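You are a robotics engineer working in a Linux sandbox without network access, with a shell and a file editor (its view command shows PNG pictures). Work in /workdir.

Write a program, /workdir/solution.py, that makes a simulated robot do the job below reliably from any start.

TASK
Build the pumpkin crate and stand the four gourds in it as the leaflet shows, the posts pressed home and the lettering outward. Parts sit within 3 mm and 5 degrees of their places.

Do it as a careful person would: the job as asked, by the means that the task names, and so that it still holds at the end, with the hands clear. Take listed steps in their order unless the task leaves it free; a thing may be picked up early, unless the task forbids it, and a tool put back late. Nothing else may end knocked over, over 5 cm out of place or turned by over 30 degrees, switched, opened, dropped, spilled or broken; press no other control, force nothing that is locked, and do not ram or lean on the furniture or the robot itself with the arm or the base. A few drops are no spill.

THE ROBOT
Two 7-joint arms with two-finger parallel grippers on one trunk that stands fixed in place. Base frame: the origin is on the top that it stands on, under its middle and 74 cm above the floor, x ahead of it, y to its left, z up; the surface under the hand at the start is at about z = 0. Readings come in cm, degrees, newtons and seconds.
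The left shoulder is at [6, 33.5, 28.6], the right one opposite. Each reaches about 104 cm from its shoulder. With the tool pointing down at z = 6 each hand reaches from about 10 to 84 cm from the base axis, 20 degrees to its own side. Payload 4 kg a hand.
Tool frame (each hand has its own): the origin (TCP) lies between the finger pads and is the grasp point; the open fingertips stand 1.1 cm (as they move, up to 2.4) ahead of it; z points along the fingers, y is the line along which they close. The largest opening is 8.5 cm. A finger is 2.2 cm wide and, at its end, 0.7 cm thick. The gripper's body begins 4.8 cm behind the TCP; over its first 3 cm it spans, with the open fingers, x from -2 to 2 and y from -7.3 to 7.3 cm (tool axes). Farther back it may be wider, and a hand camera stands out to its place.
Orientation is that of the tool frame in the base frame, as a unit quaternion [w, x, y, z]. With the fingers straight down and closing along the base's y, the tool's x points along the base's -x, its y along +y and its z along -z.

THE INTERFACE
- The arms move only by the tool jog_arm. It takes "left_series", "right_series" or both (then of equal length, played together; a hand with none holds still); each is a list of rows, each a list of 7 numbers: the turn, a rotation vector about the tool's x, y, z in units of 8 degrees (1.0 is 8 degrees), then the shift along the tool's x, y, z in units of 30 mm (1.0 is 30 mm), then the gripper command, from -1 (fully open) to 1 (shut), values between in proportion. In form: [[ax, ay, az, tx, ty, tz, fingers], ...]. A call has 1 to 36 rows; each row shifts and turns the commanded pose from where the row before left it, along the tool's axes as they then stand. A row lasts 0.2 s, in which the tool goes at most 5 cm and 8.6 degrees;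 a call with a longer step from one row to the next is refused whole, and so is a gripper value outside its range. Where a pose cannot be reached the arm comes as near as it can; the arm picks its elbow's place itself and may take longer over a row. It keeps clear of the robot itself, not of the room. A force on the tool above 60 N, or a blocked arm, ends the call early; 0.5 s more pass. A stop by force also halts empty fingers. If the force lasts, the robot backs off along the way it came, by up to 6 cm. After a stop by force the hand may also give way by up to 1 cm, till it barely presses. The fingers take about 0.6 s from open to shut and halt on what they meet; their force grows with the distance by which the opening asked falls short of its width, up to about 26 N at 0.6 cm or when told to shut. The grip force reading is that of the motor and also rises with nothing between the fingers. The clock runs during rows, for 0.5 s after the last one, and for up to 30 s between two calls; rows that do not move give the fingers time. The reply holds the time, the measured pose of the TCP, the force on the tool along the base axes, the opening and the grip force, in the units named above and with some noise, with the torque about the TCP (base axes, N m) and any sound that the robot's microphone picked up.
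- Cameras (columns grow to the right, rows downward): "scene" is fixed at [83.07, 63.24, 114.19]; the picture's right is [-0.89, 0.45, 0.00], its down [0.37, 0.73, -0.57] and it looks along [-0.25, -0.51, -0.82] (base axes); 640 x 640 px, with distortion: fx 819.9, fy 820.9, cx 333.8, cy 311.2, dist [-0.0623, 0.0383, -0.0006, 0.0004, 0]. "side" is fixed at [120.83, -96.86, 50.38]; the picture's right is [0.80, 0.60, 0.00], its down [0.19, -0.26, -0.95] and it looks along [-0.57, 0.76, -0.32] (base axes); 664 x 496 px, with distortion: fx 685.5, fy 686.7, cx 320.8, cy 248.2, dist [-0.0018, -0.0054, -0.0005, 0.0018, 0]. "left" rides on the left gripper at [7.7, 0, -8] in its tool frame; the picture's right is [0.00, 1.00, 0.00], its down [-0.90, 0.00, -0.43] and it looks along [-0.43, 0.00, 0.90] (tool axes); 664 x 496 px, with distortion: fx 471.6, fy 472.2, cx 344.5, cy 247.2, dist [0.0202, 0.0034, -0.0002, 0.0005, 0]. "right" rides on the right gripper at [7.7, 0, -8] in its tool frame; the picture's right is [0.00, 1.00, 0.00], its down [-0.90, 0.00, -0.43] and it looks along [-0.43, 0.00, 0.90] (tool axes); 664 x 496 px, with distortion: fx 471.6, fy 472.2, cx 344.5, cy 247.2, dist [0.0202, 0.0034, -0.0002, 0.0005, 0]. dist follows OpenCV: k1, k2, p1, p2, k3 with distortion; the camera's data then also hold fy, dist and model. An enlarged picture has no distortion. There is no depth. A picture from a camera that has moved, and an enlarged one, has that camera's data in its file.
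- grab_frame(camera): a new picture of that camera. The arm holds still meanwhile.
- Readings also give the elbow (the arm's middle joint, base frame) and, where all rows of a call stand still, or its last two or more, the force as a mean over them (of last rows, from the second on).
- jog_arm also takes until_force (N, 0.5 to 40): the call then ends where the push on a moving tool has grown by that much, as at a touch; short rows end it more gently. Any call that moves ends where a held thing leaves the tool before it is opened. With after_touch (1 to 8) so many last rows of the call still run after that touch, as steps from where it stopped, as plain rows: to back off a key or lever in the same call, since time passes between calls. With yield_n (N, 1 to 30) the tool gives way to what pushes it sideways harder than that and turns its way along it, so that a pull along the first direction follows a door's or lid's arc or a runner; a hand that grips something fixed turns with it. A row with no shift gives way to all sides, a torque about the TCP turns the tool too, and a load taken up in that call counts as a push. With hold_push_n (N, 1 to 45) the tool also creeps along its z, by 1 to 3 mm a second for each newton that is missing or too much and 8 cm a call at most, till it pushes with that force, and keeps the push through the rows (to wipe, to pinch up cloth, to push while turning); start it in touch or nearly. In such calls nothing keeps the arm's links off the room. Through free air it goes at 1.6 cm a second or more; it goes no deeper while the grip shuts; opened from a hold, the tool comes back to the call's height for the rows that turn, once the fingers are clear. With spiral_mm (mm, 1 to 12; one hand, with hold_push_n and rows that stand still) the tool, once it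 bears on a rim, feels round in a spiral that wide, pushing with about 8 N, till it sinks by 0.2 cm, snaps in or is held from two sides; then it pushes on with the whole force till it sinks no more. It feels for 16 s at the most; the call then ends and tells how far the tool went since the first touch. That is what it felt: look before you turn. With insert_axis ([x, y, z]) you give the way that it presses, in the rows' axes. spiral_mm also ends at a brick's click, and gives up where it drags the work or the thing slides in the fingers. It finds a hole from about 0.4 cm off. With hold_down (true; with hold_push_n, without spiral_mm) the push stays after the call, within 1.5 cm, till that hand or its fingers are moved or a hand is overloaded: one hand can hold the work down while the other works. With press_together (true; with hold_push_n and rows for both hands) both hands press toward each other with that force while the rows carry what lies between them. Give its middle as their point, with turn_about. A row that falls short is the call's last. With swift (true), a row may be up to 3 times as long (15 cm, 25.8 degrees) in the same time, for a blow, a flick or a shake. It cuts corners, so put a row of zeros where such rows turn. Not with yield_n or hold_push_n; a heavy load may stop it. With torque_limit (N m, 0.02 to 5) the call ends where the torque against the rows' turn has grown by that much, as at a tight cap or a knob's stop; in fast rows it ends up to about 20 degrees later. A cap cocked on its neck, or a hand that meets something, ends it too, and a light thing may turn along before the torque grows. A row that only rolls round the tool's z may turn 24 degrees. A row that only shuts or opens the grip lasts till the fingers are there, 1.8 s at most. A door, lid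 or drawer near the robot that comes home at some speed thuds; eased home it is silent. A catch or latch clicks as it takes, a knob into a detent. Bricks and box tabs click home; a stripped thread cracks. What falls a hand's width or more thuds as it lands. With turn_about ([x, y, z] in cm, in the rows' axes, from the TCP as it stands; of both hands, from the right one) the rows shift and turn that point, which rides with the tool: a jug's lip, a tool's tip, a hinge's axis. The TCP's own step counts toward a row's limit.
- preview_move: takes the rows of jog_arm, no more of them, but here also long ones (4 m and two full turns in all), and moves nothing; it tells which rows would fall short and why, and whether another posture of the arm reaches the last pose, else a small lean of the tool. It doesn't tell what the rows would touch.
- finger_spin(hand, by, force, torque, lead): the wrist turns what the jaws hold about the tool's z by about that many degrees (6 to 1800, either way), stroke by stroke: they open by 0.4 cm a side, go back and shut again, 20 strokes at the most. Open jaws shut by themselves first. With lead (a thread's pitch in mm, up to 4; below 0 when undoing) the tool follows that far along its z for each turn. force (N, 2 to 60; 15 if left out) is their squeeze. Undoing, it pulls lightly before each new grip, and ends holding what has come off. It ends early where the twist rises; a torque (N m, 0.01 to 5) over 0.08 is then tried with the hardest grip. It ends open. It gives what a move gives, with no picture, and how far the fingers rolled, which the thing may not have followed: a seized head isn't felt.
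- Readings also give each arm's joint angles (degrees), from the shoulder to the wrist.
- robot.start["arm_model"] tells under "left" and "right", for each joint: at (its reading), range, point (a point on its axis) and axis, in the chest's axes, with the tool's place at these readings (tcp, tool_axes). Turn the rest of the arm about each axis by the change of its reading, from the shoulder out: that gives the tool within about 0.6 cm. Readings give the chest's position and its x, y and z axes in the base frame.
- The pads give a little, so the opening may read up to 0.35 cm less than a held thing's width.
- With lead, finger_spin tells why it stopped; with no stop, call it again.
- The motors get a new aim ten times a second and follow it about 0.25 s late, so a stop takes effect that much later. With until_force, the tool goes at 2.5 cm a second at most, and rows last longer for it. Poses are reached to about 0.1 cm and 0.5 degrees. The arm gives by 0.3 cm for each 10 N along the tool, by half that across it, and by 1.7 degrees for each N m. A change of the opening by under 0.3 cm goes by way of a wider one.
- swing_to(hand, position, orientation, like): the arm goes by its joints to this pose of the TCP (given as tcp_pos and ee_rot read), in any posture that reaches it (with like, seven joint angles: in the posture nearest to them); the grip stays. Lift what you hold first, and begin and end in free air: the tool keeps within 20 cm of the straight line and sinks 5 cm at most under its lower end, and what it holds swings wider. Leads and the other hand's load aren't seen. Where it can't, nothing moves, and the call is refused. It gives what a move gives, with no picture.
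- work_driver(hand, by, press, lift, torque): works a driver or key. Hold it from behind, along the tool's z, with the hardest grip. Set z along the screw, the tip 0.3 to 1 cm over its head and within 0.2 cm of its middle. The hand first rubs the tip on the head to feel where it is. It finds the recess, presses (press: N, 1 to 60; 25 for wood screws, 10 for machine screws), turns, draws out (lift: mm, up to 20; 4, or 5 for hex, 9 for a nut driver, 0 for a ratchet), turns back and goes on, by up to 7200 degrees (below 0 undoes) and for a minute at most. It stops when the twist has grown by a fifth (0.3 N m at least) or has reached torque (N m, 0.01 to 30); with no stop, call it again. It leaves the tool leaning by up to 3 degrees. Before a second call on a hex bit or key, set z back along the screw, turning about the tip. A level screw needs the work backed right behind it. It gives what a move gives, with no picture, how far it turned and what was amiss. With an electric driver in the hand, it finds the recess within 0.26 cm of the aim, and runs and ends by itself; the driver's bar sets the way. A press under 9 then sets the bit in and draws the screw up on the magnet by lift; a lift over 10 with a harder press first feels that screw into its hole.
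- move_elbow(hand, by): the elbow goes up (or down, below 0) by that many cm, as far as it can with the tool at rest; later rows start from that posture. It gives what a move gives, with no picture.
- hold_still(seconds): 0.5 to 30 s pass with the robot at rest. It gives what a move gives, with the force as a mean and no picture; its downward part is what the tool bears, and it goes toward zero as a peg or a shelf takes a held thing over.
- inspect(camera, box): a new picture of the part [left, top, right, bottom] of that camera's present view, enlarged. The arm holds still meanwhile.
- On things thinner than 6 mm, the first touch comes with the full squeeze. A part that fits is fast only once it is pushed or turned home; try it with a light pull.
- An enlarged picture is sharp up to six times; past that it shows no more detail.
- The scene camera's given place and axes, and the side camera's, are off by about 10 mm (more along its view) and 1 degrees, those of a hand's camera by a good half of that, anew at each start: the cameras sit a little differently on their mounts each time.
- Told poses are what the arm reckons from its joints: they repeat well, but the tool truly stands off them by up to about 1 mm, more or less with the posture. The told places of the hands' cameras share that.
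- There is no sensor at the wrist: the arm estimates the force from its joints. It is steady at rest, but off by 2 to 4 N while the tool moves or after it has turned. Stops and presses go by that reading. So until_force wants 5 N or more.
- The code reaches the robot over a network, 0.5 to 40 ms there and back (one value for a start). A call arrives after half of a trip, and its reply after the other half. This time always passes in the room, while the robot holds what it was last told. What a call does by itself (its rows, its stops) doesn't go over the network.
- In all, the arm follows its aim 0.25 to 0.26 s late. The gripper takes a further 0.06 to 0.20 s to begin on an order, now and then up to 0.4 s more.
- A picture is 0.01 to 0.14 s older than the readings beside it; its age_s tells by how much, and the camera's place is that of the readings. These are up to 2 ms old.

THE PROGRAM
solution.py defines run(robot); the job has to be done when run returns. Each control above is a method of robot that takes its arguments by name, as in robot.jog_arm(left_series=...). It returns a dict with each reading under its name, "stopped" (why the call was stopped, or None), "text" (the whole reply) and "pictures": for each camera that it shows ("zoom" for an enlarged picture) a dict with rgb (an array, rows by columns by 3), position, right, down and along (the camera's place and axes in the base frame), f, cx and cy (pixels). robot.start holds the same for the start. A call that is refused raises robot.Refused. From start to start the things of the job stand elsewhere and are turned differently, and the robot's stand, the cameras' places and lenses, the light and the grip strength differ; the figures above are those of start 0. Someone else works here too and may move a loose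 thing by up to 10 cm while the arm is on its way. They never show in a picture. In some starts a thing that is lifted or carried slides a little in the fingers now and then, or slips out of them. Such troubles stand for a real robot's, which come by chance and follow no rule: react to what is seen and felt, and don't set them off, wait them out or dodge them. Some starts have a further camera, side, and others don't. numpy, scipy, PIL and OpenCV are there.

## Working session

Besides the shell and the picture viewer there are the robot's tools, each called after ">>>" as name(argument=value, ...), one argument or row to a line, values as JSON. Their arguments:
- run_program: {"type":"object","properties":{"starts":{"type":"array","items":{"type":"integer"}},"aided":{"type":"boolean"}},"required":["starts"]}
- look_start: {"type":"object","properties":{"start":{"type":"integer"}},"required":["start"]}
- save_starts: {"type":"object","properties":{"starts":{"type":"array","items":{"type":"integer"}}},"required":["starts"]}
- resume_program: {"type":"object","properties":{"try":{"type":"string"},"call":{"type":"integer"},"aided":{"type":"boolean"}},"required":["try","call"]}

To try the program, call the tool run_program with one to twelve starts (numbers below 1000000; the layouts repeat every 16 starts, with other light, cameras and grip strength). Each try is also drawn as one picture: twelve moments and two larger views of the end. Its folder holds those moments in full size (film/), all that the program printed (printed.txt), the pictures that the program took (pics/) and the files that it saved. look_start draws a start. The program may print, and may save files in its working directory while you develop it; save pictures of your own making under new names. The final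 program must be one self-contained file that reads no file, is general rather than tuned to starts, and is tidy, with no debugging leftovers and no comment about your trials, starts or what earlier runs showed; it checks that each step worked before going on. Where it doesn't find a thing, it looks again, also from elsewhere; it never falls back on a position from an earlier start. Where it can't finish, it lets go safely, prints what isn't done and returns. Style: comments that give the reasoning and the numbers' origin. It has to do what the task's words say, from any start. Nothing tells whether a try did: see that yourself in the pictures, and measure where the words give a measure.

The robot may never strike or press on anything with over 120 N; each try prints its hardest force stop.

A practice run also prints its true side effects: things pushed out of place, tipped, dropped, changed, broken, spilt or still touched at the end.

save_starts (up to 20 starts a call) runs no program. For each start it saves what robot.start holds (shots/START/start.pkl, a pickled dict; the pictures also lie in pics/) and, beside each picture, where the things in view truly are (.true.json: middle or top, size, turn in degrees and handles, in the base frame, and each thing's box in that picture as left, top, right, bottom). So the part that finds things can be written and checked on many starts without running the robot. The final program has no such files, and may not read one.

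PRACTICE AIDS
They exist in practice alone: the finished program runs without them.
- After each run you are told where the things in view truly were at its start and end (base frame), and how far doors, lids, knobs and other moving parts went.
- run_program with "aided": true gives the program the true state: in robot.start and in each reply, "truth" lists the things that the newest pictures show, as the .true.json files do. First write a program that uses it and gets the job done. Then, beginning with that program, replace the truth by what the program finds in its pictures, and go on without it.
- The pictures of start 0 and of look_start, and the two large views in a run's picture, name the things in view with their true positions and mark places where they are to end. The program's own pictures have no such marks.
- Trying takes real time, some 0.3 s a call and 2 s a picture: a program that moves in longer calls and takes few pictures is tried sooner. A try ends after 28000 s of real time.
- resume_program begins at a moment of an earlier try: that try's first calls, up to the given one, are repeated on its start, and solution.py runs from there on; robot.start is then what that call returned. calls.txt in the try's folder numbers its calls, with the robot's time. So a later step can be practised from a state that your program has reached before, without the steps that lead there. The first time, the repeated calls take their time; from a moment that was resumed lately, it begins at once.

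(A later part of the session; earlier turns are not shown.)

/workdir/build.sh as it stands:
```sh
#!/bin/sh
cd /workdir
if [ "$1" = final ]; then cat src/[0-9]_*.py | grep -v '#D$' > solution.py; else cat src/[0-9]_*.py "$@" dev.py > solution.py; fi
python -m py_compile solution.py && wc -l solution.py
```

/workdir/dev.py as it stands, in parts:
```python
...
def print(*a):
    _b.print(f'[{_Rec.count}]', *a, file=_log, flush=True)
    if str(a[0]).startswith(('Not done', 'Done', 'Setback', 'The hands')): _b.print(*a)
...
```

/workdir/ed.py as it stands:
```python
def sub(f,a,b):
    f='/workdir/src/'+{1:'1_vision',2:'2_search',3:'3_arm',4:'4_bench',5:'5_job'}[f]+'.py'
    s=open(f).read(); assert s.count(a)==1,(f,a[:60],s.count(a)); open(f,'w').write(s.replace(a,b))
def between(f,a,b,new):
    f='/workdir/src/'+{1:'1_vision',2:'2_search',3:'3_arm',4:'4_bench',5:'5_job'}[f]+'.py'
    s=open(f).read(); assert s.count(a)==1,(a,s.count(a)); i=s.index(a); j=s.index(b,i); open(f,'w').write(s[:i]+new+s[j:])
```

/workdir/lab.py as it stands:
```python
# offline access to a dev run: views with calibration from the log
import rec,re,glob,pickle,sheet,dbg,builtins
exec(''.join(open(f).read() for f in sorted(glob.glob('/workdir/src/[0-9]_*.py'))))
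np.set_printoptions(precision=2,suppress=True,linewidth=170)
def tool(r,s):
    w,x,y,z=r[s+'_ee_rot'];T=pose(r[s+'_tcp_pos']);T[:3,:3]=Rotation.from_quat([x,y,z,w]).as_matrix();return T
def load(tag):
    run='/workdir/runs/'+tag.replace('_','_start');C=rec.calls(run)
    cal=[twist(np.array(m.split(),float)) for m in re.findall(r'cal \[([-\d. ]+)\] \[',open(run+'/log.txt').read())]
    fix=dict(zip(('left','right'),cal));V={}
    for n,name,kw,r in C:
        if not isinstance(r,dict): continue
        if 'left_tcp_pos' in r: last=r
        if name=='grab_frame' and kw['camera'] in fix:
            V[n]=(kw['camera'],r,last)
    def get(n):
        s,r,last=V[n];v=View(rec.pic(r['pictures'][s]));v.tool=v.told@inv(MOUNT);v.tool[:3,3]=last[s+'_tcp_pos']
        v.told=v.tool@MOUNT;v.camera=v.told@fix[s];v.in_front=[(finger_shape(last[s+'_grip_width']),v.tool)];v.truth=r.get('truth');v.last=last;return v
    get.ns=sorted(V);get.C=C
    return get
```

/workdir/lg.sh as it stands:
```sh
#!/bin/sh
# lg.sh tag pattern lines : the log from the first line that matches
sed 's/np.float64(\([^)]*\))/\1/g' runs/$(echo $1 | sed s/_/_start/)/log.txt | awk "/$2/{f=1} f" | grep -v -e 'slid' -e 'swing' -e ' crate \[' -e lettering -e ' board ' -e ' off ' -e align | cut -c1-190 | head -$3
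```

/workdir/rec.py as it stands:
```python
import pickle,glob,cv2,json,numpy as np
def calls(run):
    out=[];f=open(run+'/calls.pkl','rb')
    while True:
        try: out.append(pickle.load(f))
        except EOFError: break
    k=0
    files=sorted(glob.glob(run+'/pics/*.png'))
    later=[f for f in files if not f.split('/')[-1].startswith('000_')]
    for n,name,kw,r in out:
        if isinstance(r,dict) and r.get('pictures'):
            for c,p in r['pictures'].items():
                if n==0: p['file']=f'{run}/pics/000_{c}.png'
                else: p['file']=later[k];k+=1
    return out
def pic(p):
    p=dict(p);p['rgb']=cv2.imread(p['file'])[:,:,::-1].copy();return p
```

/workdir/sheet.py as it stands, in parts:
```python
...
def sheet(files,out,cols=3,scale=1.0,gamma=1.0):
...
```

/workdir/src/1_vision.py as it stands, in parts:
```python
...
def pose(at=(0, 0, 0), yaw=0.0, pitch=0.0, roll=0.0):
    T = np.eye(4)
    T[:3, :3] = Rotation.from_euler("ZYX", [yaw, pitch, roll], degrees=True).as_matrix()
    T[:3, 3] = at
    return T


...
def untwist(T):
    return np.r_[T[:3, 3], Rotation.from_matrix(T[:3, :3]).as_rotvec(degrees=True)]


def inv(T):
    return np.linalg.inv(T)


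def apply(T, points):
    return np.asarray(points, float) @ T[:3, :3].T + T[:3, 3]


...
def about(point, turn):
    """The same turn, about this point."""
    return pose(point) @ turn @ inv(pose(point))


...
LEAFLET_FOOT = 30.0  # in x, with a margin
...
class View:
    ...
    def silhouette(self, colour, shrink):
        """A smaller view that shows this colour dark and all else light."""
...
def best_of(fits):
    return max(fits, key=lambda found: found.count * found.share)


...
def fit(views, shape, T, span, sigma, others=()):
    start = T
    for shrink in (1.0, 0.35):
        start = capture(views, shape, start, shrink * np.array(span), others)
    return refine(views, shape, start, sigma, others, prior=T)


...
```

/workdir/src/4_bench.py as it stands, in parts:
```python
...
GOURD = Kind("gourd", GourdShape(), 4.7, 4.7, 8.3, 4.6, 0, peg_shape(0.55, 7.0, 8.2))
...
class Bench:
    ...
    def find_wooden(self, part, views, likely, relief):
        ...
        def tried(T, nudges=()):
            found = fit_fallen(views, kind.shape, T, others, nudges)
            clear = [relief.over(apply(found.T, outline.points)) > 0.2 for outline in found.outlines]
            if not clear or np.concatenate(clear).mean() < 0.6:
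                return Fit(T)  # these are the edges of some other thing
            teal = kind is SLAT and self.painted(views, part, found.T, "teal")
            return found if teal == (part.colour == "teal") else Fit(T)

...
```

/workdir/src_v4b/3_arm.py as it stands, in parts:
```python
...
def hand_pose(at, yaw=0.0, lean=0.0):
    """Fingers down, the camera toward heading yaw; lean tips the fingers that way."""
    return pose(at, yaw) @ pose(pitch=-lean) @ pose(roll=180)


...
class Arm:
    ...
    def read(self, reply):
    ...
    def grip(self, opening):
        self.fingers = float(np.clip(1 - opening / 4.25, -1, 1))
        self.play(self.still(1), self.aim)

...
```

```bash
cd /workdir; ./lg.sh 018_4 . 32; cat v/bench1.txt | sed 's/.*01\([56]\)_start/\1_/' | tail -n +31 | awk '$(NF-5)>0.8 || $(NF-2)<0.72'; wc -l v/bench1.txt
```

```text
[20]    TRUTH miss [ 0.03  0.09 -0.06] tilt 0
[20]    LOCATE orange gourd [48.52 17.22  2.23] at [46.85 25.06  5.19] tilt 3 0.65 194
[30]    TRUTH miss [ 0.04  0.12 -0.06] tilt 0
[30]    LOCATE orange gourd [46.85 25.06  5.19] at [46.87 25.11  5.19] tilt 2 0.6 179
[30]    evidence [(0.48, 1.0), (0.0, -1.0)]
[31]    room [0.6, 0.6, 0.6, 0.3, 0.6, 0.1, 0.1]
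[31] GOURD orange gourd [-4.3  2.7]
[34]    fit gourd [0.06 0.   0.   0.   0.   0.  ] 0.57 34
[34]    room [0.6, 0.6, 0.6, 0.3, 0.6, 0.1, 0.1]
[37]    fit gourd [ 0.07 -0.03  0.    0.    0.    0.  ] 0.92 35
[38]    grip 4.79 [-0.9  0.4 -0.8]
[48]     lower [-0.03 -0.02  1.93  0.   -0.11 -0.12] [-0.1 -0.9 -0.1] False 
[49]     lower [ 0.04 -0.02 -0.11  0.   -0.11 -0.12] [-0.3  0.5  1.3] True 
[52]    fit gourd [0.07 0.01 0.   0.   0.   0.  ] 0.62 37
[52] GOURD orange gourd [ 4.3 -2.7]
[55]    fit gourd [-0.2  -0.05  0.    0.    0.   -0.  ] 0.73 44
[55]    room [0.6, 0.6, 0.6, 0.6, 0.6, 0.6, 0.6]
[58]    fit gourd [ 0.21 -0.04  0.    0.    0.   -0.  ] 0.64 25
[59]    grip 4.79 [0.4 0.7 1.2]
[70]     lower [-0.01  0.01  1.89 -0.12 -0.    0.32] [0.5 0.6 0.7] False 
[71]     lower [-0.01 -0.   -0.09 -0.12 -0.    0.32] [-0.9 -1.3  0.1] True 
[74]    fit gourd [ 0.01 -0.    0.    0.    0.   -0.  ] 0.77 33
[74] GOURD green gourd [4.3 2.7]
[77]    fit gourd [ 0.02 -0.17  0.    0.    0.   -0.  ] 0.68 41
[77]    room [0.6, 0.6, 0.6, 0.6, 0.6, 0.6, 0.6]
[80]    fit gourd [ 0.02 -0.05  0.    0.    0.   -0.  ] 0.82 32
[81]    grip 4.93 [-0.9 -0.7  1.3]
[90]     lower [ 0.04  0.05  1.95  0.11  0.   -0.16] [ 1.  -0.9 -1.8] False 
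[91]     lower [ 0.03  0.07 -0.08  0.   -0.   -0.05] [-1.5  0.   1.2] True 
[94]    fit gourd [ 0.04  0.09  0.    0.    0.   -0.  ] 0.73 44
[96]    fit gourd [ 0.09  0.02  0.    0.    0.   -0.  ] 0.65 39
[98]    fit gourd [0.01 0.04 0.   0.   0.   0.  ] 0.63 26
5_7/case351.pkl end panel  views 5/5 T miss   0.1 tilt 154 0.54  467  16s
5_7/case362.pkl end panel  views 5/5 T miss   0.4 tilt 161 0.58  409  16s
5_7/case384.pkl end panel  views 5/5 T miss  23.4 tilt  31 0.87  238   4s
5_7/case404.pkl end panel  views 5/5 T miss  23.4 tilt  32 0.90  239   4s
5_7/case426.pkl end panel  views 5/5 T miss  23.4 tilt  34 0.89  238   4s
5_7/case448.pkl end panel  views 5/5 T miss  23.5 tilt  33 0.94  242   4s
6_6/case323.pkl end panel  views 2/4 T miss   5.7 tilt 102 0.79  106  16s
6_6/case346.pkl end panel  views 4/5 T miss   3.8 tilt 100 0.55  160  16s
6_6/case357.pkl end panel  views 1/5 T miss  22.1 tilt  77 0.41  146  16s
108 v/bench1.txt
```

```bash
cd /workdir; python - <<'E'
from ed import *
sub(4,"""            if not clear or np.concatenate(clear).mean() < 0.6:
""","""            if not clear or np.concatenate(clear).mean() < 0.6 or apply(found.T, kind.middle)[0] < LEAFLET_FOOT - 3:
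""")
E
./build.sh
```

```text
2250 solution.py
```

>>> run_program(
  starts=[100,101,102,103,104,105,106,107],
)

```text
start 100: the program ran to its end; ended at 87 s after 47 calls; force stops 0; side effects: none; picture: runs/019_start100/film.png
truly, at the start (base frame, cm): crate floor middle [39.2, 4.6, 0.9], turned 90.0 degrees; plain slat middle [59.9, -25.8, 2.0], turned 91.0 degrees; lettered slat middle [49.9, -25.9, 2.0], turned 91.0 degrees; crate end panel middle [39.9, -26.1, 3.5], turned 91.0 degrees; plain slat middle [54.9, -25.9, 2.0], turned 91.0 degrees; lettered slat middle [44.9, -26.0, 2.0], turned 91.0 degrees; crate end panel middle [34.9, -26.1, 3.5], turned 91.0 degrees; resin gourd middle [46.8, 25.0, 6.0], turned 102.0 degrees; resin gourd middle [44.9, 33.9, 6.0], turned 172.0 degrees; resin gourd middle [38.5, 23.3, 6.0], turned -118.0 degrees; resin gourd middle [36.6, 32.1, 6.0], turned -48.0 degrees; grooved corner post middle [61.0, 28.1, 4.6], turned 102.0 degrees; grooved corner post middle [59.1, 36.9, 4.6], turned 102.0 degrees; grooved corner post middle [54.6, 26.8, 4.6], turned 102.0 degrees; grooved corner post middle [52.7, 35.6, 4.6], turned 102.0 degrees; crate post board middle [48.3, 30.0, 0.9], turned 102.0 degrees
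truly, at the end (base frame, cm): crate floor middle [39.2, 4.6, 0.9], turned 90.0 degrees; plain slat middle [59.9, -25.8, 2.0], turned 91.0 degrees; lettered slat middle [49.9, -25.9, 2.0], turned 91.0 degrees; crate end panel middle [39.9, -26.1, 3.5], turned 91.0 degrees; plain slat middle [54.9, -25.9, 2.0], turned 91.0 degrees; lettered slat middle [44.9, -26.0, 2.0], turned 91.0 degrees; crate end panel middle [34.9, -26.1, 3.5], turned 91.0 degrees; resin gourd middle [46.8, 25.0, 6.0], turned 102.0 degrees; resin gourd middle [44.9, 33.9, 6.0], turned 172.0 degrees; resin gourd middle [38.5, 23.3, 6.0], turned -118.0 degrees; resin gourd middle [36.6, 32.1, 6.0], turned -48.0 degrees; grooved corner post middle [61.0, 28.1, 4.6], turned 102.0 degrees; grooved corner post middle [59.1, 36.9, 4.6], turned 102.0 degrees; grooved corner post middle [54.6, 26.8, 4.6], turned 102.0 degrees; grooved corner post middle [52.7, 35.6, 4.6], turned 102.0 degrees; crate post board middle [48.3, 30.0, 0.9], turned 102.0 degrees
Not done: two plain and two lettered slats were not found. Not in place: post, post, post, post, end panel, end panel, slat, slat, slat, slat, orange gourd, orange gourd, green gourd, green gourd.

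start 101: the program ran to its end; ended at 1180 s after 587 calls; force stops 0; side effects: none; picture: runs/019_start101/film.png
truly, at the start (base frame, cm): crate floor middle [44.8, -0.6, 0.9], turned 91.0 degrees; plain slat middle [63.5, -28.3, 2.0], turned 94.0 degrees; lettered slat middle [53.6, -29.1, 2.0], turned 94.0 degrees; crate end panel middle [43.6, -29.8, 3.5], turned 94.0 degrees; plain slat middle [58.5, -28.7, 2.0], turned 94.0 degrees; lettered slat middle [48.6, -29.4, 2.0], turned 94.0 degrees; crate end panel middle [38.6, -30.2, 3.5], turned 94.0 degrees; resin gourd middle [50.2, 20.0, 6.0], turned 93.0 degrees; resin gourd middle [49.7, 29.1, 6.0], turned 163.0 degrees; resin gourd middle [41.7, 19.7, 6.0], turned -127.0 degrees; resin gourd middle [41.2, 28.6, 6.0], turned -57.0 degrees; grooved corner post middle [64.6, 20.9, 4.6], turned 93.0 degrees; grooved corner post middle [64.1, 29.9, 4.6], turned 93.0 degrees; grooved corner post middle [58.1, 20.5, 4.6], turned 93.0 degrees; grooved corner post middle [57.6, 29.5, 4.6], turned 93.0 degrees; slotted slat board middle [51.1, -29.3, 0.8], turned 94.0 degrees
truly, at the end (base frame, cm): crate floor middle [44.6, -0.5, 0.9], turned 91.0 degrees; plain slat middle [38.8, -0.5, 3.3], turned 91.0 degrees; lettered slat middle [38.8, -0.5, 6.3], turned -89.0 degrees; crate end panel middle [44.5, 9.3, 4.8], turned -179.0 degrees; plain slat middle [50.4, -0.4, 3.3], turned -89.0 degrees; lettered slat middle [50.4, -0.4, 6.3], turned 90.0 degrees; crate end panel middle [44.7, -10.3, 4.8], turned -179.0 degrees; resin gourd middle [41.9, -4.8, 5.5], turned 95.0 degrees; resin gourd middle [47.4, -4.7, 5.5], turned 163.0 degrees; resin gourd middle [42.0, 3.8, 5.5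], turned -130.0 degrees; resin gourd middle [47.2, 4.0, 5.5], turned -55.0 degrees; grooved corner post middle [50.3, 9.4, 4.6], turned 91.0 degrees; grooved corner post middle [38.7, 9.3, 4.6], turned 91.0 degrees; grooved corner post middle [50.5, -10.2, 4.6], turned 90.0 degrees; grooved corner post middle [38.9, -10.3, 4.6], turned 91.0 degrees; slotted slat board middle [51.0, -29.3, 0.8], turned 94.0 degrees
Setback: the right arm was stopped in row 10 (right hand): the held thing left the tool; the commanded pose is now the measured one
Setback: the right arm was stopped in row 7 (right hand): the held thing left the tool; the commanded pose is now the measured one
Done: the crate is built and the gourds stand in it.

start 102: the program ran to its end; ended at 830 s after 477 calls; force stops 0; side effects: none; picture: runs/019_start102/film.png
truly, at the start (base frame, cm): crate floor middle [42.7, -1.3, 0.9], turned 99.0 degrees; plain slat middle [58.2, -29.9, 2.0], turned 86.0 degrees; lettered slat middle [48.2, -29.2, 2.0], turned 86.0 degrees; crate end panel middle [38.2, -28.5, 3.5], turned 86.0 degrees; plain slat middle [53.2, -29.6, 2.0], turned 86.0 degrees; lettered slat middle [43.2, -28.9, 2.0], turned 86.0 degrees; crate end panel middle [33.2, -28.2, 3.5], turned 86.0 degrees; resin gourd middle [43.7, 20.2, 6.0], turned 98.0 degrees; resin gourd middle [42.4, 29.2, 6.0], turned 168.0 degrees; resin gourd middle [35.3, 19.1, 6.0], turned -122.0 degrees; resin gourd middle [33.9, 28.0, 6.0], turned -52.0 degrees; grooved corner post middle [58.0, 22.4, 4.6], turned 98.0 degrees; grooved corner post middle [56.7, 31.3, 4.6], turned 98.0 degrees; grooved corner post middle [51.6, 21.5, 4.6], turned 98.0 degrees; grooved corner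 post middle [50.3, 30.4, 4.6], turned 98.0 degrees; crate post board middle [45.5, 25.1, 0.9], turned 98.0 degrees
truly, at the end (base frame, cm): crate floor middle [42.5, -1.1, 0.9], turned 100.0 degrees; plain slat middle [36.8, -2.1, 3.3], turned 100.0 degrees; lettered slat middle [36.8, -2.1, 6.3], turned -80.0 degrees; crate end panel middle [40.9, 8.5, 4.8], turned -171.0 degrees; plain slat middle [48.2, -0.1, 3.3], turned 100.0 degrees; lettered slat middle [48.2, -0.1, 6.3], turned 99.0 degrees; crate end panel middle [44.2, -10.8, 4.8], turned -170.0 degrees; resin gourd middle [40.5, -5.8, 5.5], turned 108.0 degrees; resin gourd middle [45.9, -4.9, 5.5], turned -152.0 degrees; resin gourd middle [39.2, 2.7, 5.5], turned -112.0 degrees; resin gourd middle [44.2, 3.6, 5.7], turned -45.0 degrees; grooved corner post middle [46.6, 9.5, 4.6], turned 100.0 degrees; grooved corner post middle [35.1, 7.6, 4.6], turned 100.0 degrees; grooved corner post middle [49.8, -9.8, 4.6], turned 100.0 degrees; grooved corner post middle [38.4, -11.8, 4.6], turned 100.0 degrees; slotted slat board middle [45.5, -29.1, 0.8], turned 86.0 degrees
Setback: the left arm was stopped in row 1 (left hand): the held thing left the tool; the commanded pose is now the measured one
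Done: the crate is built and the gourds stand in it.

start 103: the program ran to its end; ended at 726 s after 423 calls; force stops 0; side effects: none; picture: runs/019_start103/film.png
truly, at the start (base frame, cm): crate floor middle [47.3, -1.7, 0.9], turned 57.0 degrees; plain slat middle [64.0, -30.9, 2.0], turned 92.0 degrees; lettered slat middle [54.0, -31.2, 2.0], turned 92.0 degrees; crate end panel middle [44.0, -31.6, 3.5], turned 92.0 degrees; plain slat middle [59.0, -31.1, 2.0], turned 92.0 degrees; lettered slat middle [49.0, -31.4, 2.0], turned 92.0 degrees; crate end panel middle [39.0, -31.7, 3.5], turned 92.0 degrees; resin gourd middle [48.7, 20.1, 6.0], turned 84.0 degrees; resin gourd middle [49.7, 29.0, 6.0], turned 154.0 degrees; resin gourd middle [40.3, 21.0, 6.0], turned -136.0 degrees; resin gourd middle [41.2, 30.0, 6.0], turned -66.0 degrees; grooved corner post middle [63.2, 18.6, 4.6], turned 84.0 degrees; grooved corner post middle [64.1, 27.6, 4.6], turned 84.0 degrees; grooved corner post middle [56.7, 19.3, 4.6], turned 84.0 degrees; grooved corner post middle [57.6, 28.3, 4.6], turned 84.0 degrees; slotted slat board middle [51.5, -31.3, 0.8], turned 92.0 degrees
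truly, at the end (base frame, cm): crate floor middle [47.4, -1.6, 0.9], turned 58.0 degrees; plain slat middle [42.5, 1.5, 3.3], turned 58.0 degrees; lettered slat middle [42.5, 1.6, 6.3], turned -122.0 degrees; crate end panel middle [52.7, 6.7, 4.8], turned 148.0 degrees; plain slat middle [52.3, -4.7, 3.3], turned 57.0 degrees; lettered slat middle [52.3, -4.7, 6.3], turned 58.0 degrees; crate end panel middle [42.1, -9.9, 4.8], turned 148.0 degrees; resin gourd middle [42.8, -3.8, 5.5], turned 52.0 degrees; resin gourd middle [47.3, -6.8, 5.5], turned 122.0 degrees; resin gourd middle [47.4, 3.5, 5.5], turned -168.0 degrees; resin gourd middle [51.9, 0.7, 5.5], turned -98.0 degrees; grooved corner post middle [57.5, 3.6, 4.6], turned 58.0 degrees; grooved corner post middle [47.7, 9.8, 4.6], turned 58.0 degrees; grooved corner post middle [47.0, -13.0, 4.6], turned 58.0 degrees; grooved corner post middle [37.2, -6.8, 4.6], turned 58.0 degrees; slotted slat board middle [51.4, -31.3, 0.8], turned 92.0 degrees
Done: the crate is built and the gourds stand in it.

start 104: the program ran to its end; ended at 752 s after 439 calls; force stops 0; side effects: none; picture: runs/019_start104/film.png
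truly, at the start (base frame, cm): crate floor middle [47.9, -10.1, 0.9], turned 96.0 degrees; plain slat middle [64.3, -34.6, 2.0], turned 96.0 degrees; lettered slat middle [54.3, -35.7, 2.0], turned 96.0 degrees; crate end panel middle [44.4, -36.7, 3.5], turned 96.0 degrees; plain slat middle [59.3, -35.1, 2.0], turned 96.0 degrees; lettered slat middle [49.3, -36.2, 2.0], turned 96.0 degrees; crate end panel middle [39.4, -37.2, 3.5], turned 96.0 degrees; resin gourd middle [50.3, 15.3, 6.0], turned 85.0 degrees; resin gourd middle [51.1, 24.3, 6.0], turned 155.0 degrees; resin gourd middle [41.9, 16.1, 6.0], turned -135.0 degrees; resin gourd middle [42.6, 25.0, 6.0], turned -65.0 degrees; grooved corner post middle [64.8, 14.2, 4.6], turned 85.0 degrees; grooved corner post middle [65.5, 23.1, 4.6], turned 85.0 degrees; grooved corner post middle [58.3, 14.7, 4.6], turned 85.0 degrees; grooved corner post middle [59.1, 23.7, 4.6], turned 85.0 degrees; slotted slat board middle [51.8, -35.9, 0.8], turned 96.0 degrees
truly, at the end (base frame, cm): crate floor middle [47.9, -10.0, 0.9], turned 96.0 degrees; plain slat middle [42.2, -10.6, 3.3], turned 96.0 degrees; lettered slat middle [42.2, -10.6, 6.3], turned -84.0 degrees; crate end panel middle [46.9, -0.2, 4.8], turned -174.0 degrees; plain slat middle [53.7, -9.3, 3.3], turned 96.0 degrees; lettered slat middle [53.7, -9.4, 6.3], turned 96.0 degrees; crate end panel middle [49.0, -19.7, 4.8], turned -174.0 degrees; resin gourd middle [45.7, -14.5, 5.5], turned 92.0 degrees; resin gourd middle [51.1, -14.0, 5.5], turned 161.0 degrees; resin gourd middle [44.8, -6.0, 5.5], turned -129.0 degrees; resin gourd middle [50.1, -5.4, 5.5], turned -59.0 degrees; grooved corner post middle [52.7, 0.4, 4.6], turned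 96.0 degrees; grooved corner post middle [41.1, -0.9, 4.6], turned 96.0 degrees; grooved corner post middle [54.7, -19.1, 4.6], turned 96.0 degrees; grooved corner post middle [43.2, -20.3, 4.6], turned 96.0 degrees; slotted slat board middle [52.0, -35.9, 0.8], turned 96.0 degrees
Done: the crate is built and the gourds stand in it.

start 105: the program ran to its end; ended at 917 s after 512 calls; force stops 0; side effects: none; picture: runs/019_start105/film.png
truly, at the start (base frame, cm): crate floor middle [47.9, -2.9, 0.9], turned 94.0 degrees; plain slat middle [62.9, -28.9, 2.0], turned 87.0 degrees; lettered slat middle [52.9, -28.3, 2.0], turned 87.0 degrees; crate end panel middle [42.9, -27.8, 3.5], turned 87.0 degrees; plain slat middle [57.9, -28.6, 2.0], turned 87.0 degrees; lettered slat middle [47.9, -28.0, 2.0], turned 87.0 degrees; crate end panel middle [37.9, -27.5, 3.5], turned 87.0 degrees; resin gourd middle [50.6, 19.9, 6.0], turned 97.0 degrees; resin gourd middle [49.6, 28.9, 6.0], turned 167.0 degrees; resin gourd middle [42.2, 19.0, 6.0], turned -123.0 degrees; resin gourd middle [41.0, 27.9, 6.0], turned -53.0 degrees; grooved corner post middle [65.0, 21.7, 4.6], turned 97.0 degrees; grooved corner post middle [63.9, 30.6, 4.6], turned 97.0 degrees; grooved corner post middle [58.5, 20.9, 4.6], turned 97.0 degrees; grooved corner post middle [57.5, 29.8, 4.6], turned 97.0 degrees; crate post board middle [52.5, 24.7, 0.9], turned 97.0 degrees
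truly, at the end (base frame, cm): crate floor middle [48.0, -2.6, 0.9], turned 94.0 degrees; plain slat middle [42.2, -3.1, 3.3], turned 95.0 degrees; lettered slat middle [42.2, -3.0, 6.3], turned -86.0 degrees; crate end panel middle [47.2, 7.2, 4.8], turned -175.0 degrees; plain slat middle [53.7, -2.1, 3.3], turned 94.0 degrees; lettered slat middle [53.7, -2.1, 6.3], turned 95.0 degrees; crate end panel middle [48.8, -12.3, 4.8], turned -175.0 degrees; resin gourd middle [45.6, -7.1, 5.5], turned 101.0 degrees; resin gourd middle [51.1, -6.7, 5.5], turned 172.0 degrees; resin gourd middle [45.0, 1.5, 5.5], turned -118.0 degrees; resin gourd middle [50.2, 1.9, 5.5], turned -48.0 degrees; grooved corner post middle [53.0, 7.6, 4.6], turned 94.0 degrees; grooved corner post middle [41.4, 6.7, 4.6], turned 95.0 degrees; grooved corner post middle [54.5, -11.9, 4.6], turned 95.0 degrees; grooved corner post middle [43.0, -12.8, 4.6], turned -176.0 degrees; slotted slat board middle [50.2, -28.2, 0.8], turned 87.0 degrees
Setback: the left arm was stopped in row 1 (left hand): the held thing left the tool; the commanded pose is now the measured one
Done: the crate is built and the gourds stand in it.

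start 106: the program ran to its end; ended at 816 s after 458 calls; force stops 0; side effects: none; picture: runs/019_start106/film.png
truly, at the start (base frame, cm): crate floor middle [42.7, -5.5, 0.9], turned 96.0 degrees; plain slat middle [59.2, -35.9, 2.0], turned 89.0 degrees; lettered slat middle [49.2, -35.6, 2.0], turned 89.0 degrees; crate end panel middle [39.2, -35.4, 3.5], turned 89.0 degrees; plain slat middle [54.2, -35.7, 2.0], turned 89.0 degrees; lettered slat middle [44.2, -35.5, 2.0], turned 89.0 degrees; crate end panel middle [34.2, -35.3, 3.5], turned 89.0 degrees; resin gourd middle [43.9, 14.7, 6.0], turned 87.0 degrees; resin gourd middle [44.5, 23.7, 6.0], turned 157.0 degrees; resin gourd middle [35.5, 15.3, 6.0], turned -133.0 degrees; resin gourd middle [36.0, 24.3, 6.0], turned -63.0 degrees; grooved corner post middle [58.4, 13.9, 4.6], turned 87.0 degrees; grooved corner post middle [58.9, 22.9, 4.6], turned 87.0 degrees; grooved corner post middle [51.9, 14.3, 4.6], turned 87.0 degrees; grooved corner post middle [52.4, 23.3, 4.6], turned 87.0 degrees; slotted slat board middle [46.7, -35.6, 0.8], turned 89.0 degrees
truly, at the end (base frame, cm): crate floor middle [42.6, -5.1, 0.9], turned 96.0 degrees; plain slat middle [36.9, -5.7, 3.3], turned 96.0 degrees; lettered slat middle [36.9, -5.7, 6.3], turned -84.0 degrees; crate end panel middle [41.5, 4.7, 4.8], turned -174.0 degrees; plain slat middle [48.3, -4.5, 3.3], turned 96.0 degrees; lettered slat middle [48.4, -4.5, 6.3], turned 96.0 degrees; crate end panel middle [43.7, -14.9, 4.8], turned -174.0 degrees; resin gourd middle [40.4, -9.7, 5.5], turned 93.0 degrees; resin gourd middle [45.7, -9.1, 5.5], turned -165.0 degrees; resin gourd middle [39.5, -1.2, 5.5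], turned -127.0 degrees; resin gourd middle [44.8, -0.5, 5.5], turned -57.0 degrees; grooved corner post middle [47.3, 5.2, 4.6], turned 95.0 degrees; grooved corner post middle [35.8, 4.0, 4.6], turned 97.0 degrees; grooved corner post middle [49.4, -14.2, 4.6], turned 96.0 degrees; grooved corner post middle [37.9, -15.5, 4.6], turned 96.0 degrees; slotted slat board middle [46.7, -35.5, 0.8], turned 89.0 degrees
Setback: the right arm was stopped in row 8 (right hand): the held thing left the tool; the commanded pose is now the measured one
Done: the crate is built and the gourds stand in it.

start 107: the program ran to its end; ended at 716 s after 423 calls; force stops 0; side effects: none; picture: runs/019_start107/film.png
truly, at the start (base frame, cm): crate floor middle [45.2, 10.0, 0.9], turned 106.0 degrees; plain slat middle [64.2, -19.5, 2.0], turned 89.0 degrees; lettered slat middle [54.2, -19.3, 2.0], turned 89.0 degrees; crate end panel middle [44.2, -19.1, 3.5], turned 89.0 degrees; plain slat middle [59.2, -19.4, 2.0], turned 89.0 degrees; lettered slat middle [49.2, -19.2, 2.0], turned 89.0 degrees; crate end panel middle [39.2, -19.0, 3.5], turned 89.0 degrees; resin gourd middle [49.7, 30.4, 6.0], turned 92.0 degrees; resin gourd middle [49.3, 39.4, 6.0], turned 162.0 degrees; resin gourd middle [41.2, 30.1, 6.0], turned -128.0 degrees; resin gourd middle [40.8, 39.1, 6.0], turned -58.0 degrees; grooved corner post middle [64.2, 31.0, 4.6], turned 92.0 degrees; grooved corner post middle [63.8, 40.0, 4.6], turned 92.0 degrees; grooved corner post middle [57.7, 30.7, 4.6], turned 92.0 degrees; grooved corner post middle [57.3, 39.7, 4.6], turned 92.0 degrees; crate post board middle [52.0, 35.0, 0.9], turned 92.0 degrees
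truly, at the end (base frame, cm): crate floor middle [45.0, 10.4, 0.9], turned 106.0 degrees; plain slat middle [39.4, 8.8, 3.3], turned 106.0 degrees; lettered slat middle [39.4, 8.8, 6.3], turned -74.0 degrees; crate end panel middle [42.3, 19.8, 4.8], turned -164.0 degrees; plain slat middle [50.5, 12.0, 3.3], turned 106.0 degrees; lettered slat middle [50.5, 12.1, 6.3], turned 106.0 degrees; crate end panel middle [47.7, 1.0, 4.8], turned -164.0 degrees; resin gourd middle [43.6, 5.5, 5.5], turned 109.0 degrees; resin gourd middle [48.8, 7.0, 5.5], turned 178.0 degrees; resin gourd middle [41.2, 13.7, 5.5], turned -112.0 degrees; resin gourd middle [46.3, 15.3, 5.5], turned -42.0 degrees; grooved corner post middle [47.8, 21.4, 4.6], turned 106.0 degrees; grooved corner post middle [36.7, 18.2, 4.6], turned 106.0 degrees; grooved corner post middle [53.2, 2.6, 4.6], turned 106.0 degrees; grooved corner post middle [42.1, -0.6, 4.6], turned 106.0 degrees; crate post board middle [52.0, 35.0, 0.9], turned 92.0 degrees
Done: the crate is built and the gourds stand in it.
```

```bash
cd /workdir; ./lg.sh 019_100 . 30; echo; ./lg.sh 019_102 GOURD 80 | tail -52; ls runs/019_start102; python - <<'E'
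from lab import *
g=load('019_100');ns=g.ns[-3:];print(ns)
sheet.sheet([g(n).rgb[...,::-1].astype(np.uint8) for n in ns],'v/t.png',3,.8)
E
```

```text
[14]    cal [-0.32 -0.11 -0.4  -0.15  0.51  0.  ] [39.2   4.63  1.8   0.    0.   90.13] 0.18
[32]    cal [ 0.42  0.22  0.3  -0.05  0.21 -0.23] [39.21  4.65  1.8   0.    0.   90.12] 0.28
[41] Not done: two plain and two lettered slats were not found. Not in place: post, post, post, post, end panel, end panel, slat, slat, slat, slat, orange gourd, orange gourd, green gourd, g
[47] real time 119

[383] GOURD green gourd [-4.3 -2.7]
[386]    fit gourd [-0.16 -0.01  0.    0.    0.   -0.  ] 0.62 37
[386]    room [0.3, 0.6, 0.6, 0, 0.6, 0, 0]
[390]    fit gourd [ 0.11  0.    0.    0.    0.   -0.  ] 0.84 31
[391]    grip 4.88 [ 0.5 -0.3 -0.2]
[401]     lower [-0.06  0.03  1.87  0.04  0.24  0.04] [-0.6  1.8 -4. ] False 
[402]     lower [-0.04  0.01 -0.11  0.04  0.24  0.04] [ 0.1 -0.6  2. ] True 
[405]    fit gourd [0.01 0.02 0.   0.   0.   0.  ] 0.76 34
[405] GOURD orange gourd [-4.3  2.7]
[408]    fit gourd [ 0.04 -0.14  0.    0.    0.   -0.  ] 0.63 38
[408]    room [0.6, 0.6, 0.6, 0.6, 0.6, 0.3, 0.3]
[411]    fit gourd [ 0.1  -0.03  0.    0.    0.   -0.  ] 0.86 31
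[412]    grip 4.81 [-0.1 -1.8  0.4]
[421]     lower [-0.15  0.02  1.99 -0.   -0.11 -0.26] [ 0.2 -1.9  1.1] False 
[422]     lower [ 0.05  0.01 -0.1  -0.01 -0.23 -0.26] [-0.1  1.3 -1.5] True 
[425]    fit gourd [0.06 0.09 0.   0.   0.   0.  ] 0.7 42
[425] GOURD orange gourd [ 4.3 -2.7]
[428]    fit gourd [-0.45 -0.    0.    0.    0.   -0.  ] 0.7 42
[428]    room [0.6, 0.6, 0.6, 0.6, 0.6, 0.6, 0.6]
[431]    fit gourd [ 0.06 -0.01  0.    0.    0.   -0.  ] 0.86 32
[432]    grip 4.77 [-1.9 -0.1 -1.2]
[443]     lower [-0.05 -0.01  1.91 -0.24 -0.1   0.06] [0.2 0.9 1.6] False 
[444]     lower [-0.02 -0.07  1.33 -0.24 -0.1   0.17] [-0.5 -0.3  0.6] True 
[447]    fit gourd [-0.21  0.06  0.    0.    0.   -0.  ] 0.55 26
[447] GOURD green gourd [4.3 2.7]
[450]    fit gourd [-0.01  0.08  0.    0.    0.   -0.  ] 0.7 42
[450]    room [0.6, 0.6, 0.6, 0.6, 0.6, 0.6, 0.6]
[453]    fit gourd [ 0.1  -0.01  0.    0.    0.   -0.  ] 0.72 26
[454]    grip 4.88 [ 3.2 -0.3  2.2]
[463]     lower [ 0.05  0.05  2.    0.11  0.1  -0.14] [-0.9 -1.4  1.3] False 
[464]     lower [ 0.02  0.04 -0.09  0.11  0.1  -0.14] [-1.3  1.4  1.2] True 
[467]    fit gourd [ 0.01  0.02  0.    0.    0.   -0.  ] 0.55 33
[469]    fit gourd [ 0.07  0.03  0.    0.    0.   -0.  ] 0.63 38
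[471]    fit gourd [-0.2   0.02  0.    0.    0.   -0.  ] 0.49 23
[473]    fit gourd [ 0.01 -0.    0.    0.    0.   -0.  ] 0.75 33
[475]    fit gourd [ 0.02  0.02  0.    0.    0.   -0.  ] 0.53 32
[477] Done: the crate is built and the gourds stand in it.
[477] real time 1141
calls.pkl
calls.txt
case090.pkl
case101.pkl
film
film.png
log.txt
pics
printed.txt
solution.py
[36, 38, 41]
```

View /workdir/v/t.png

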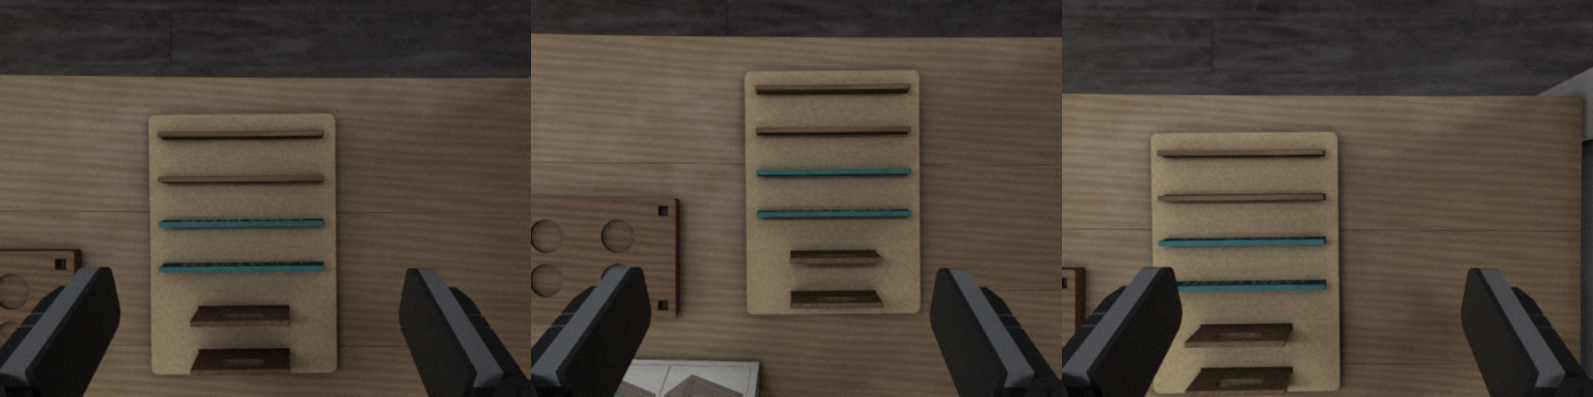

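```bash
cd /workdir; python - <<'E'
from lab import *
g=load('019_102');ns=[n for n in g.ns if 426<n<448 or n==471];print(ns)
sheet.sheet([(255*(g(n).rgb[...,::-1]/255)**.8).astype(np.uint8) for n in ns],'v/t.png',3,.9)
for n,name,kw,r in g.C[432:447]:
    if isinstance(r,dict) and 'left_grip_width' in r: print(n,name,r['left_tcp_pos'],r['left_grip_width'],r['left_contact_force'],r.get('heard'),(r['stopped'] or '')[:80])
E
```

```text
[428, 431, 437, 439, 447, 471]
432 jog_arm [33.8, 27.92, 6.41] 4.77 [-1.9, -0.1, -1.2] None 
433 jog_arm [33.77, 27.9, 8.38] 4.67 [-1.6, -0.3, -1.2] None 
434 jog_arm [33.81, 27.9, 16.93] 4.67 [-2.1, 0.6, -1.9] None 
435 jog_arm [36.33, 11.12, 16.86] 4.67 [-1.9, 0.3, -2.3] None 
436 jog_arm [44.12, 3.52, 16.81] 4.67 [-2.0, 0.2, -2.2] None 
438 jog_arm [44.05, 3.51, 15.46] 4.67 [-1.1, -0.1, -2.0] None 
440 jog_arm [44.03, 3.54, 14.49] 4.67 [-1.2, 0.6, -1.4] None 
441 jog_arm [44.28, 3.47, 14.47] 4.67 [-1.0, 0.1, -1.7] None 
442 jog_arm [44.2, 3.56, 14.52] 4.67 [-1.3, -0.3, -2.0] None 
443 jog_arm [44.13, 3.51, 7.92] 4.67 [0.2, 0.9, 1.6] None 
444 jog_arm [44.17, 3.46, 7.34] 4.67 [-0.5, -0.3, 0.6] None stopped in row 7 (left hand): the force on the tool changed by as much as was as
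445 jog_arm [44.17, 3.47, 7.33] 5.72 [0.1, -0.5, -0.3] None 
446 jog_arm [44.19, 3.5, 17.44] 5.72 [0.3, 0.1, -1.0] None 
```

View /workdir/v/t.png

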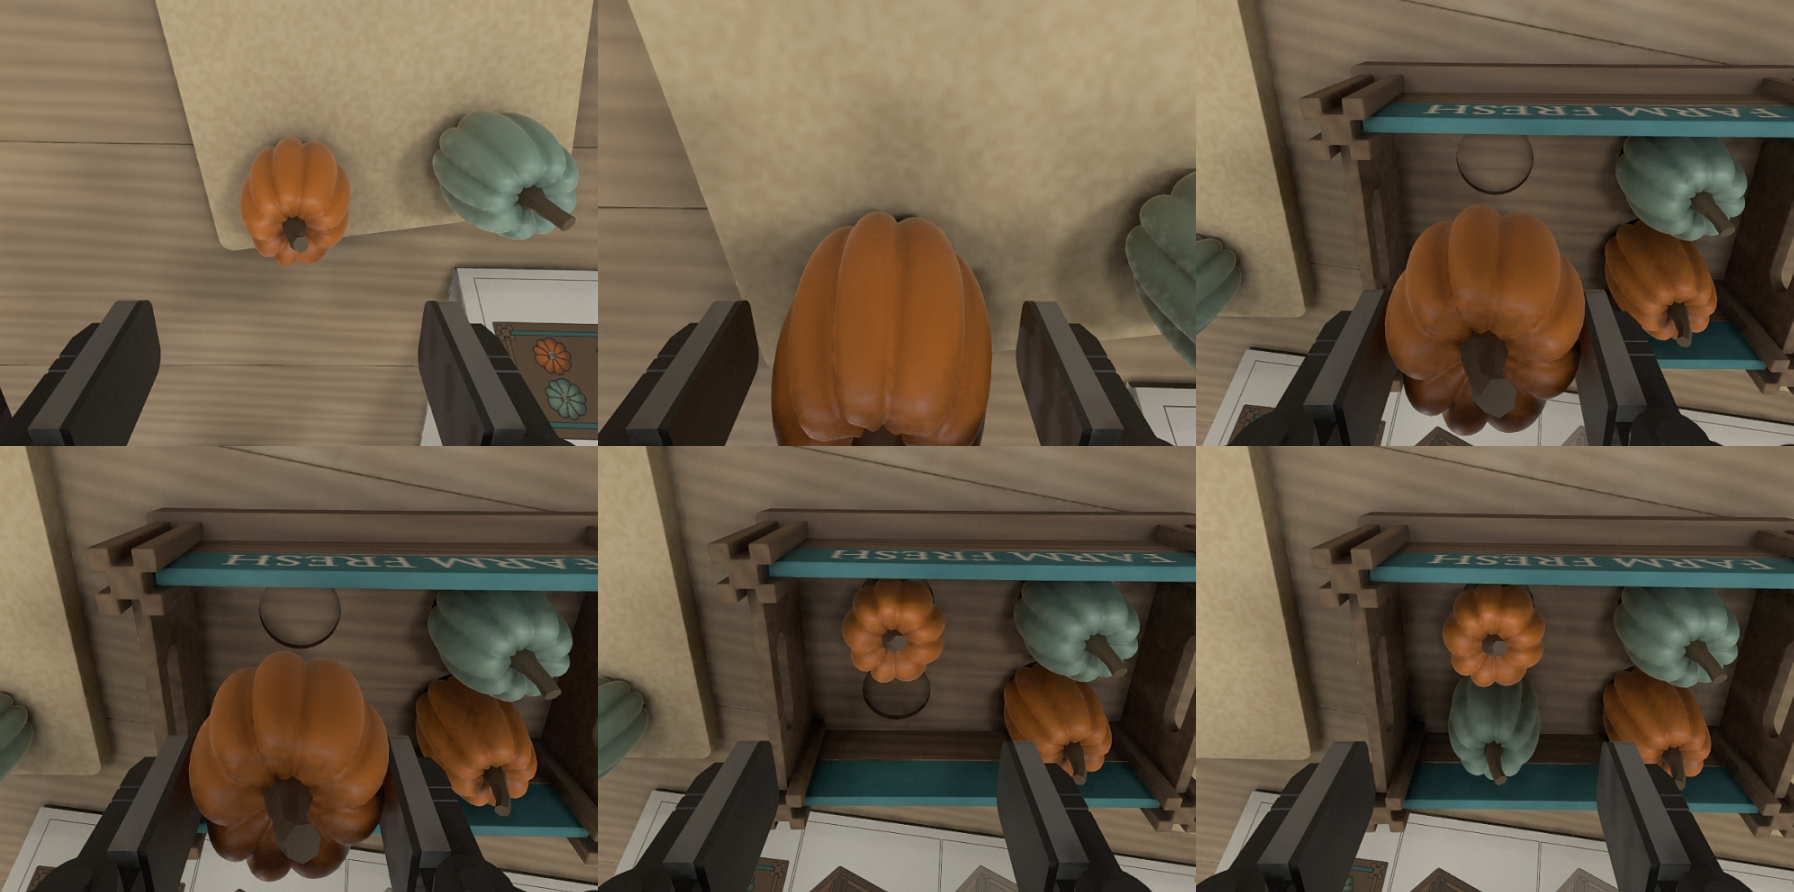

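```bash
cd /workdir; for r in runs/0*/; do [ -f $r/log.txt ] && awk -v r=$r '/GOURD/{g=1} g&&/lower/&&/True/{s=$0; sub(/.*lower \[ */,"",s); split(s,a,/ +/); if (a[3]>0.05|| a[3]<-0.25) print r, $0; n++} END{if(n) print r, n > "/dev/stderr"}' $r/log.txt; done 2>v/n.txt | cut -c1-150; awk '{s+=$2} END{print s, NR}' v/n.txt; grep -h 'slid \[' runs/01[2-9]*/log.txt | sed 's/.*slid \[//;s/\]//' | awk '($1>0.12||$1<-0.12||$3>0.2||$3<-0.2||$5>1.2||$5<-1.2)' | head -30
```

```text
runs/010_start0/ [352]     lower [ 0.14  0.02  0.21 -0.13 -0.13 -0.12] [ 2.9 -1.3  1.1] True 
runs/010_start0/ [400]     lower [-0.01 -0.01 -0.32 -0.09 -0.    0.14] [-0.9 -0.1  1.9] True 
runs/010_start0/ [423]     lower [ 0.41 -0.05  1.22 -0.11  0.1  -0.  ] [0.7 0.7 0.8] True 
runs/019_start101/ [533]     lower [0.08 0.05 0.07 0.12 0.11 0.15] [0.7 0.9 0.4] True 
runs/019_start102/ [444]     lower [-0.02 -0.07  1.33 -0.24 -0.1   0.17] [-0.5 -0.3  0.6] True 
93 24
 0.07 -0.   -0.06 -0.   -1.33  0.18
-0.   -0.   -0.28 -0.   -0.18 -0.07
-0.   -0.   -0.29 -0.   -0.24 -0.06
```

```bash
cd /workdir; cat > t21.py <<'E'
from lab import *
import sys
ims=[]
for tag in sys.argv[1:]:
    g=load(tag);log=open('/workdir/runs/'+tag.replace('_','_start')+'/log.txt').read()
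    for m in re.finditer(r'\[(\d+)\] GOURD (\w+) gourd.*?\[(\d+)\] +grip.*?\[(\d+)\] +lower \[([-\d. ]+)\][^\n]*True',log,re.S):
        n0,col,n1,n2,low=int(m[1]),m[2],int(m[3]),int(m[4]),np.array(m[5].split(),float)
        out=[]
        for n in [n for n in g.ns if n1<n<n2][:2]:
            v=g(n);s=v.silhouette(col,5);H=inv(hand_pose((0,0,GOURD.grasp)))
            r=best_of(fit([s],GOURD.shape,v.tool@H@pose((0,0,-dz))@about((0,0,GOURD.grasp),pose(pitch=a)),[.3,0,.5,0,0,0],[1,.1,1,0,15,0]) for dz in (0,1.2) for a in (-15,0,15))
            d=untwist(inv(v.tool@H)@r.T);out.append(f'{d[[0,2,4]]} {r.share:.2f} {r.count} {r.error[[0,2,4]]}')
        builtins.print(tag,n0,col,low[2],*out)
E
python t21.py 019_101 019_102 019_103 010_0 014_1
```

```text
019_101 494 green -0.12 [-0.25  0.7  15.49] 0.77 33 [0.16 0.17 3.7 ] [-0.3   0.8  17.45] 0.83 34 [0.15 0.14 3.35]
019_101 515 orange 0.07 [ 0.07  0.33 10.78] 0.90 36 [0.13 0.14 3.29] [0.14 0.24 8.12] 0.97 37 [0.12 0.14 3.5 ]
019_101 536 orange -0.04 [-0.18  0.64 15.2 ] 0.86 37 [0.14 0.13 3.19] [-0.17  0.66 14.92] 0.86 37 [0.14 0.13 3.18]
019_101 557 green -0.16 [0.19 0.33 5.05] 0.70 23 [0.18 0.17 6.18] [ 0.13  0.56 10.88] 0.69 27 [0.15 0.15 3.63]
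019_102 383 green -0.11 [-0.21  0.49 15.29] 0.82 33 [0.14 0.12 2.96] [-0.2   0.47 15.11] 0.80 33 [0.14 0.12 2.94]
019_102 405 orange -0.1 [-0.25  0.04 10.65] 0.97 33 [0.17 0.12 4.64] [-0.23  0.06  9.78] 0.92 34 [0.16 0.11 4.33]
019_102 425 orange 1.33 [-0.54 -0.9  17.2 ] 0.85 47 [0.14 0.14 2.66] [-0.65 -0.71 20.22] 0.82 46 [0.16 0.12 2.73]
019_102 447 green -0.09 [0.06 0.12 5.05] 0.62 23 [0.2  0.14 5.93] [-0.28  0.44 16.32] 0.73 30 [0.15 0.11 3.03]
019_103 328 green -0.1 [-0.09  0.62 13.18] 0.80 36 [0.14 0.11 2.97] [-0.01  0.52 10.95] 0.78 35 [0.14 0.12 3.32]
019_103 349 orange -0.09 [0.04 0.6  9.41] 0.84 36 [0.14 0.12 3.52] [-0.08  0.73 13.08] 0.86 37 [0.12 0.1  2.66]
019_103 370 orange -0.13 [-0.16  0.29  7.47] 0.90 35 [0.15 0.13 4.25] [0.04 0.19 0.6 ] 0.97 33 [0.16 0.12 5.47]
019_103 391 green -0.09 [-0.12  0.46 12.32] 0.66 29 [0.14 0.13 3.57] [-0.15  0.62 14.95] 0.72 33 [0.13 0.11 2.85]
014_1 328 green -0.1 [-0.27  0.6  17.7 ] 0.88 36 [0.14 0.11 2.98] [ 1.03  1.73 -2.46] 0.94 31 [0.42 0.42 8.29]
014_1 348 orange -0.08 [ 0.02 -0.06  1.26] 0.90 27 [0.26 0.22 7.67] [0.04 0.11 3.3 ] 0.93 28 [0.2  0.18 6.92]
014_1 368 orange -0.11 [0.15 0.24 7.29] 0.97 37 [0.17 0.13 4.69] [ 0.01  0.42 12.28] 0.88 36 [0.14 0.11 3.24]
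014_1 389 green -0.06 [-0.18  0.52 15.39] 0.61 25 [0.15 0.12 3.39] [-0.07  0.42 13.97] 0.66 27 [0.15 0.13 3.42]
```

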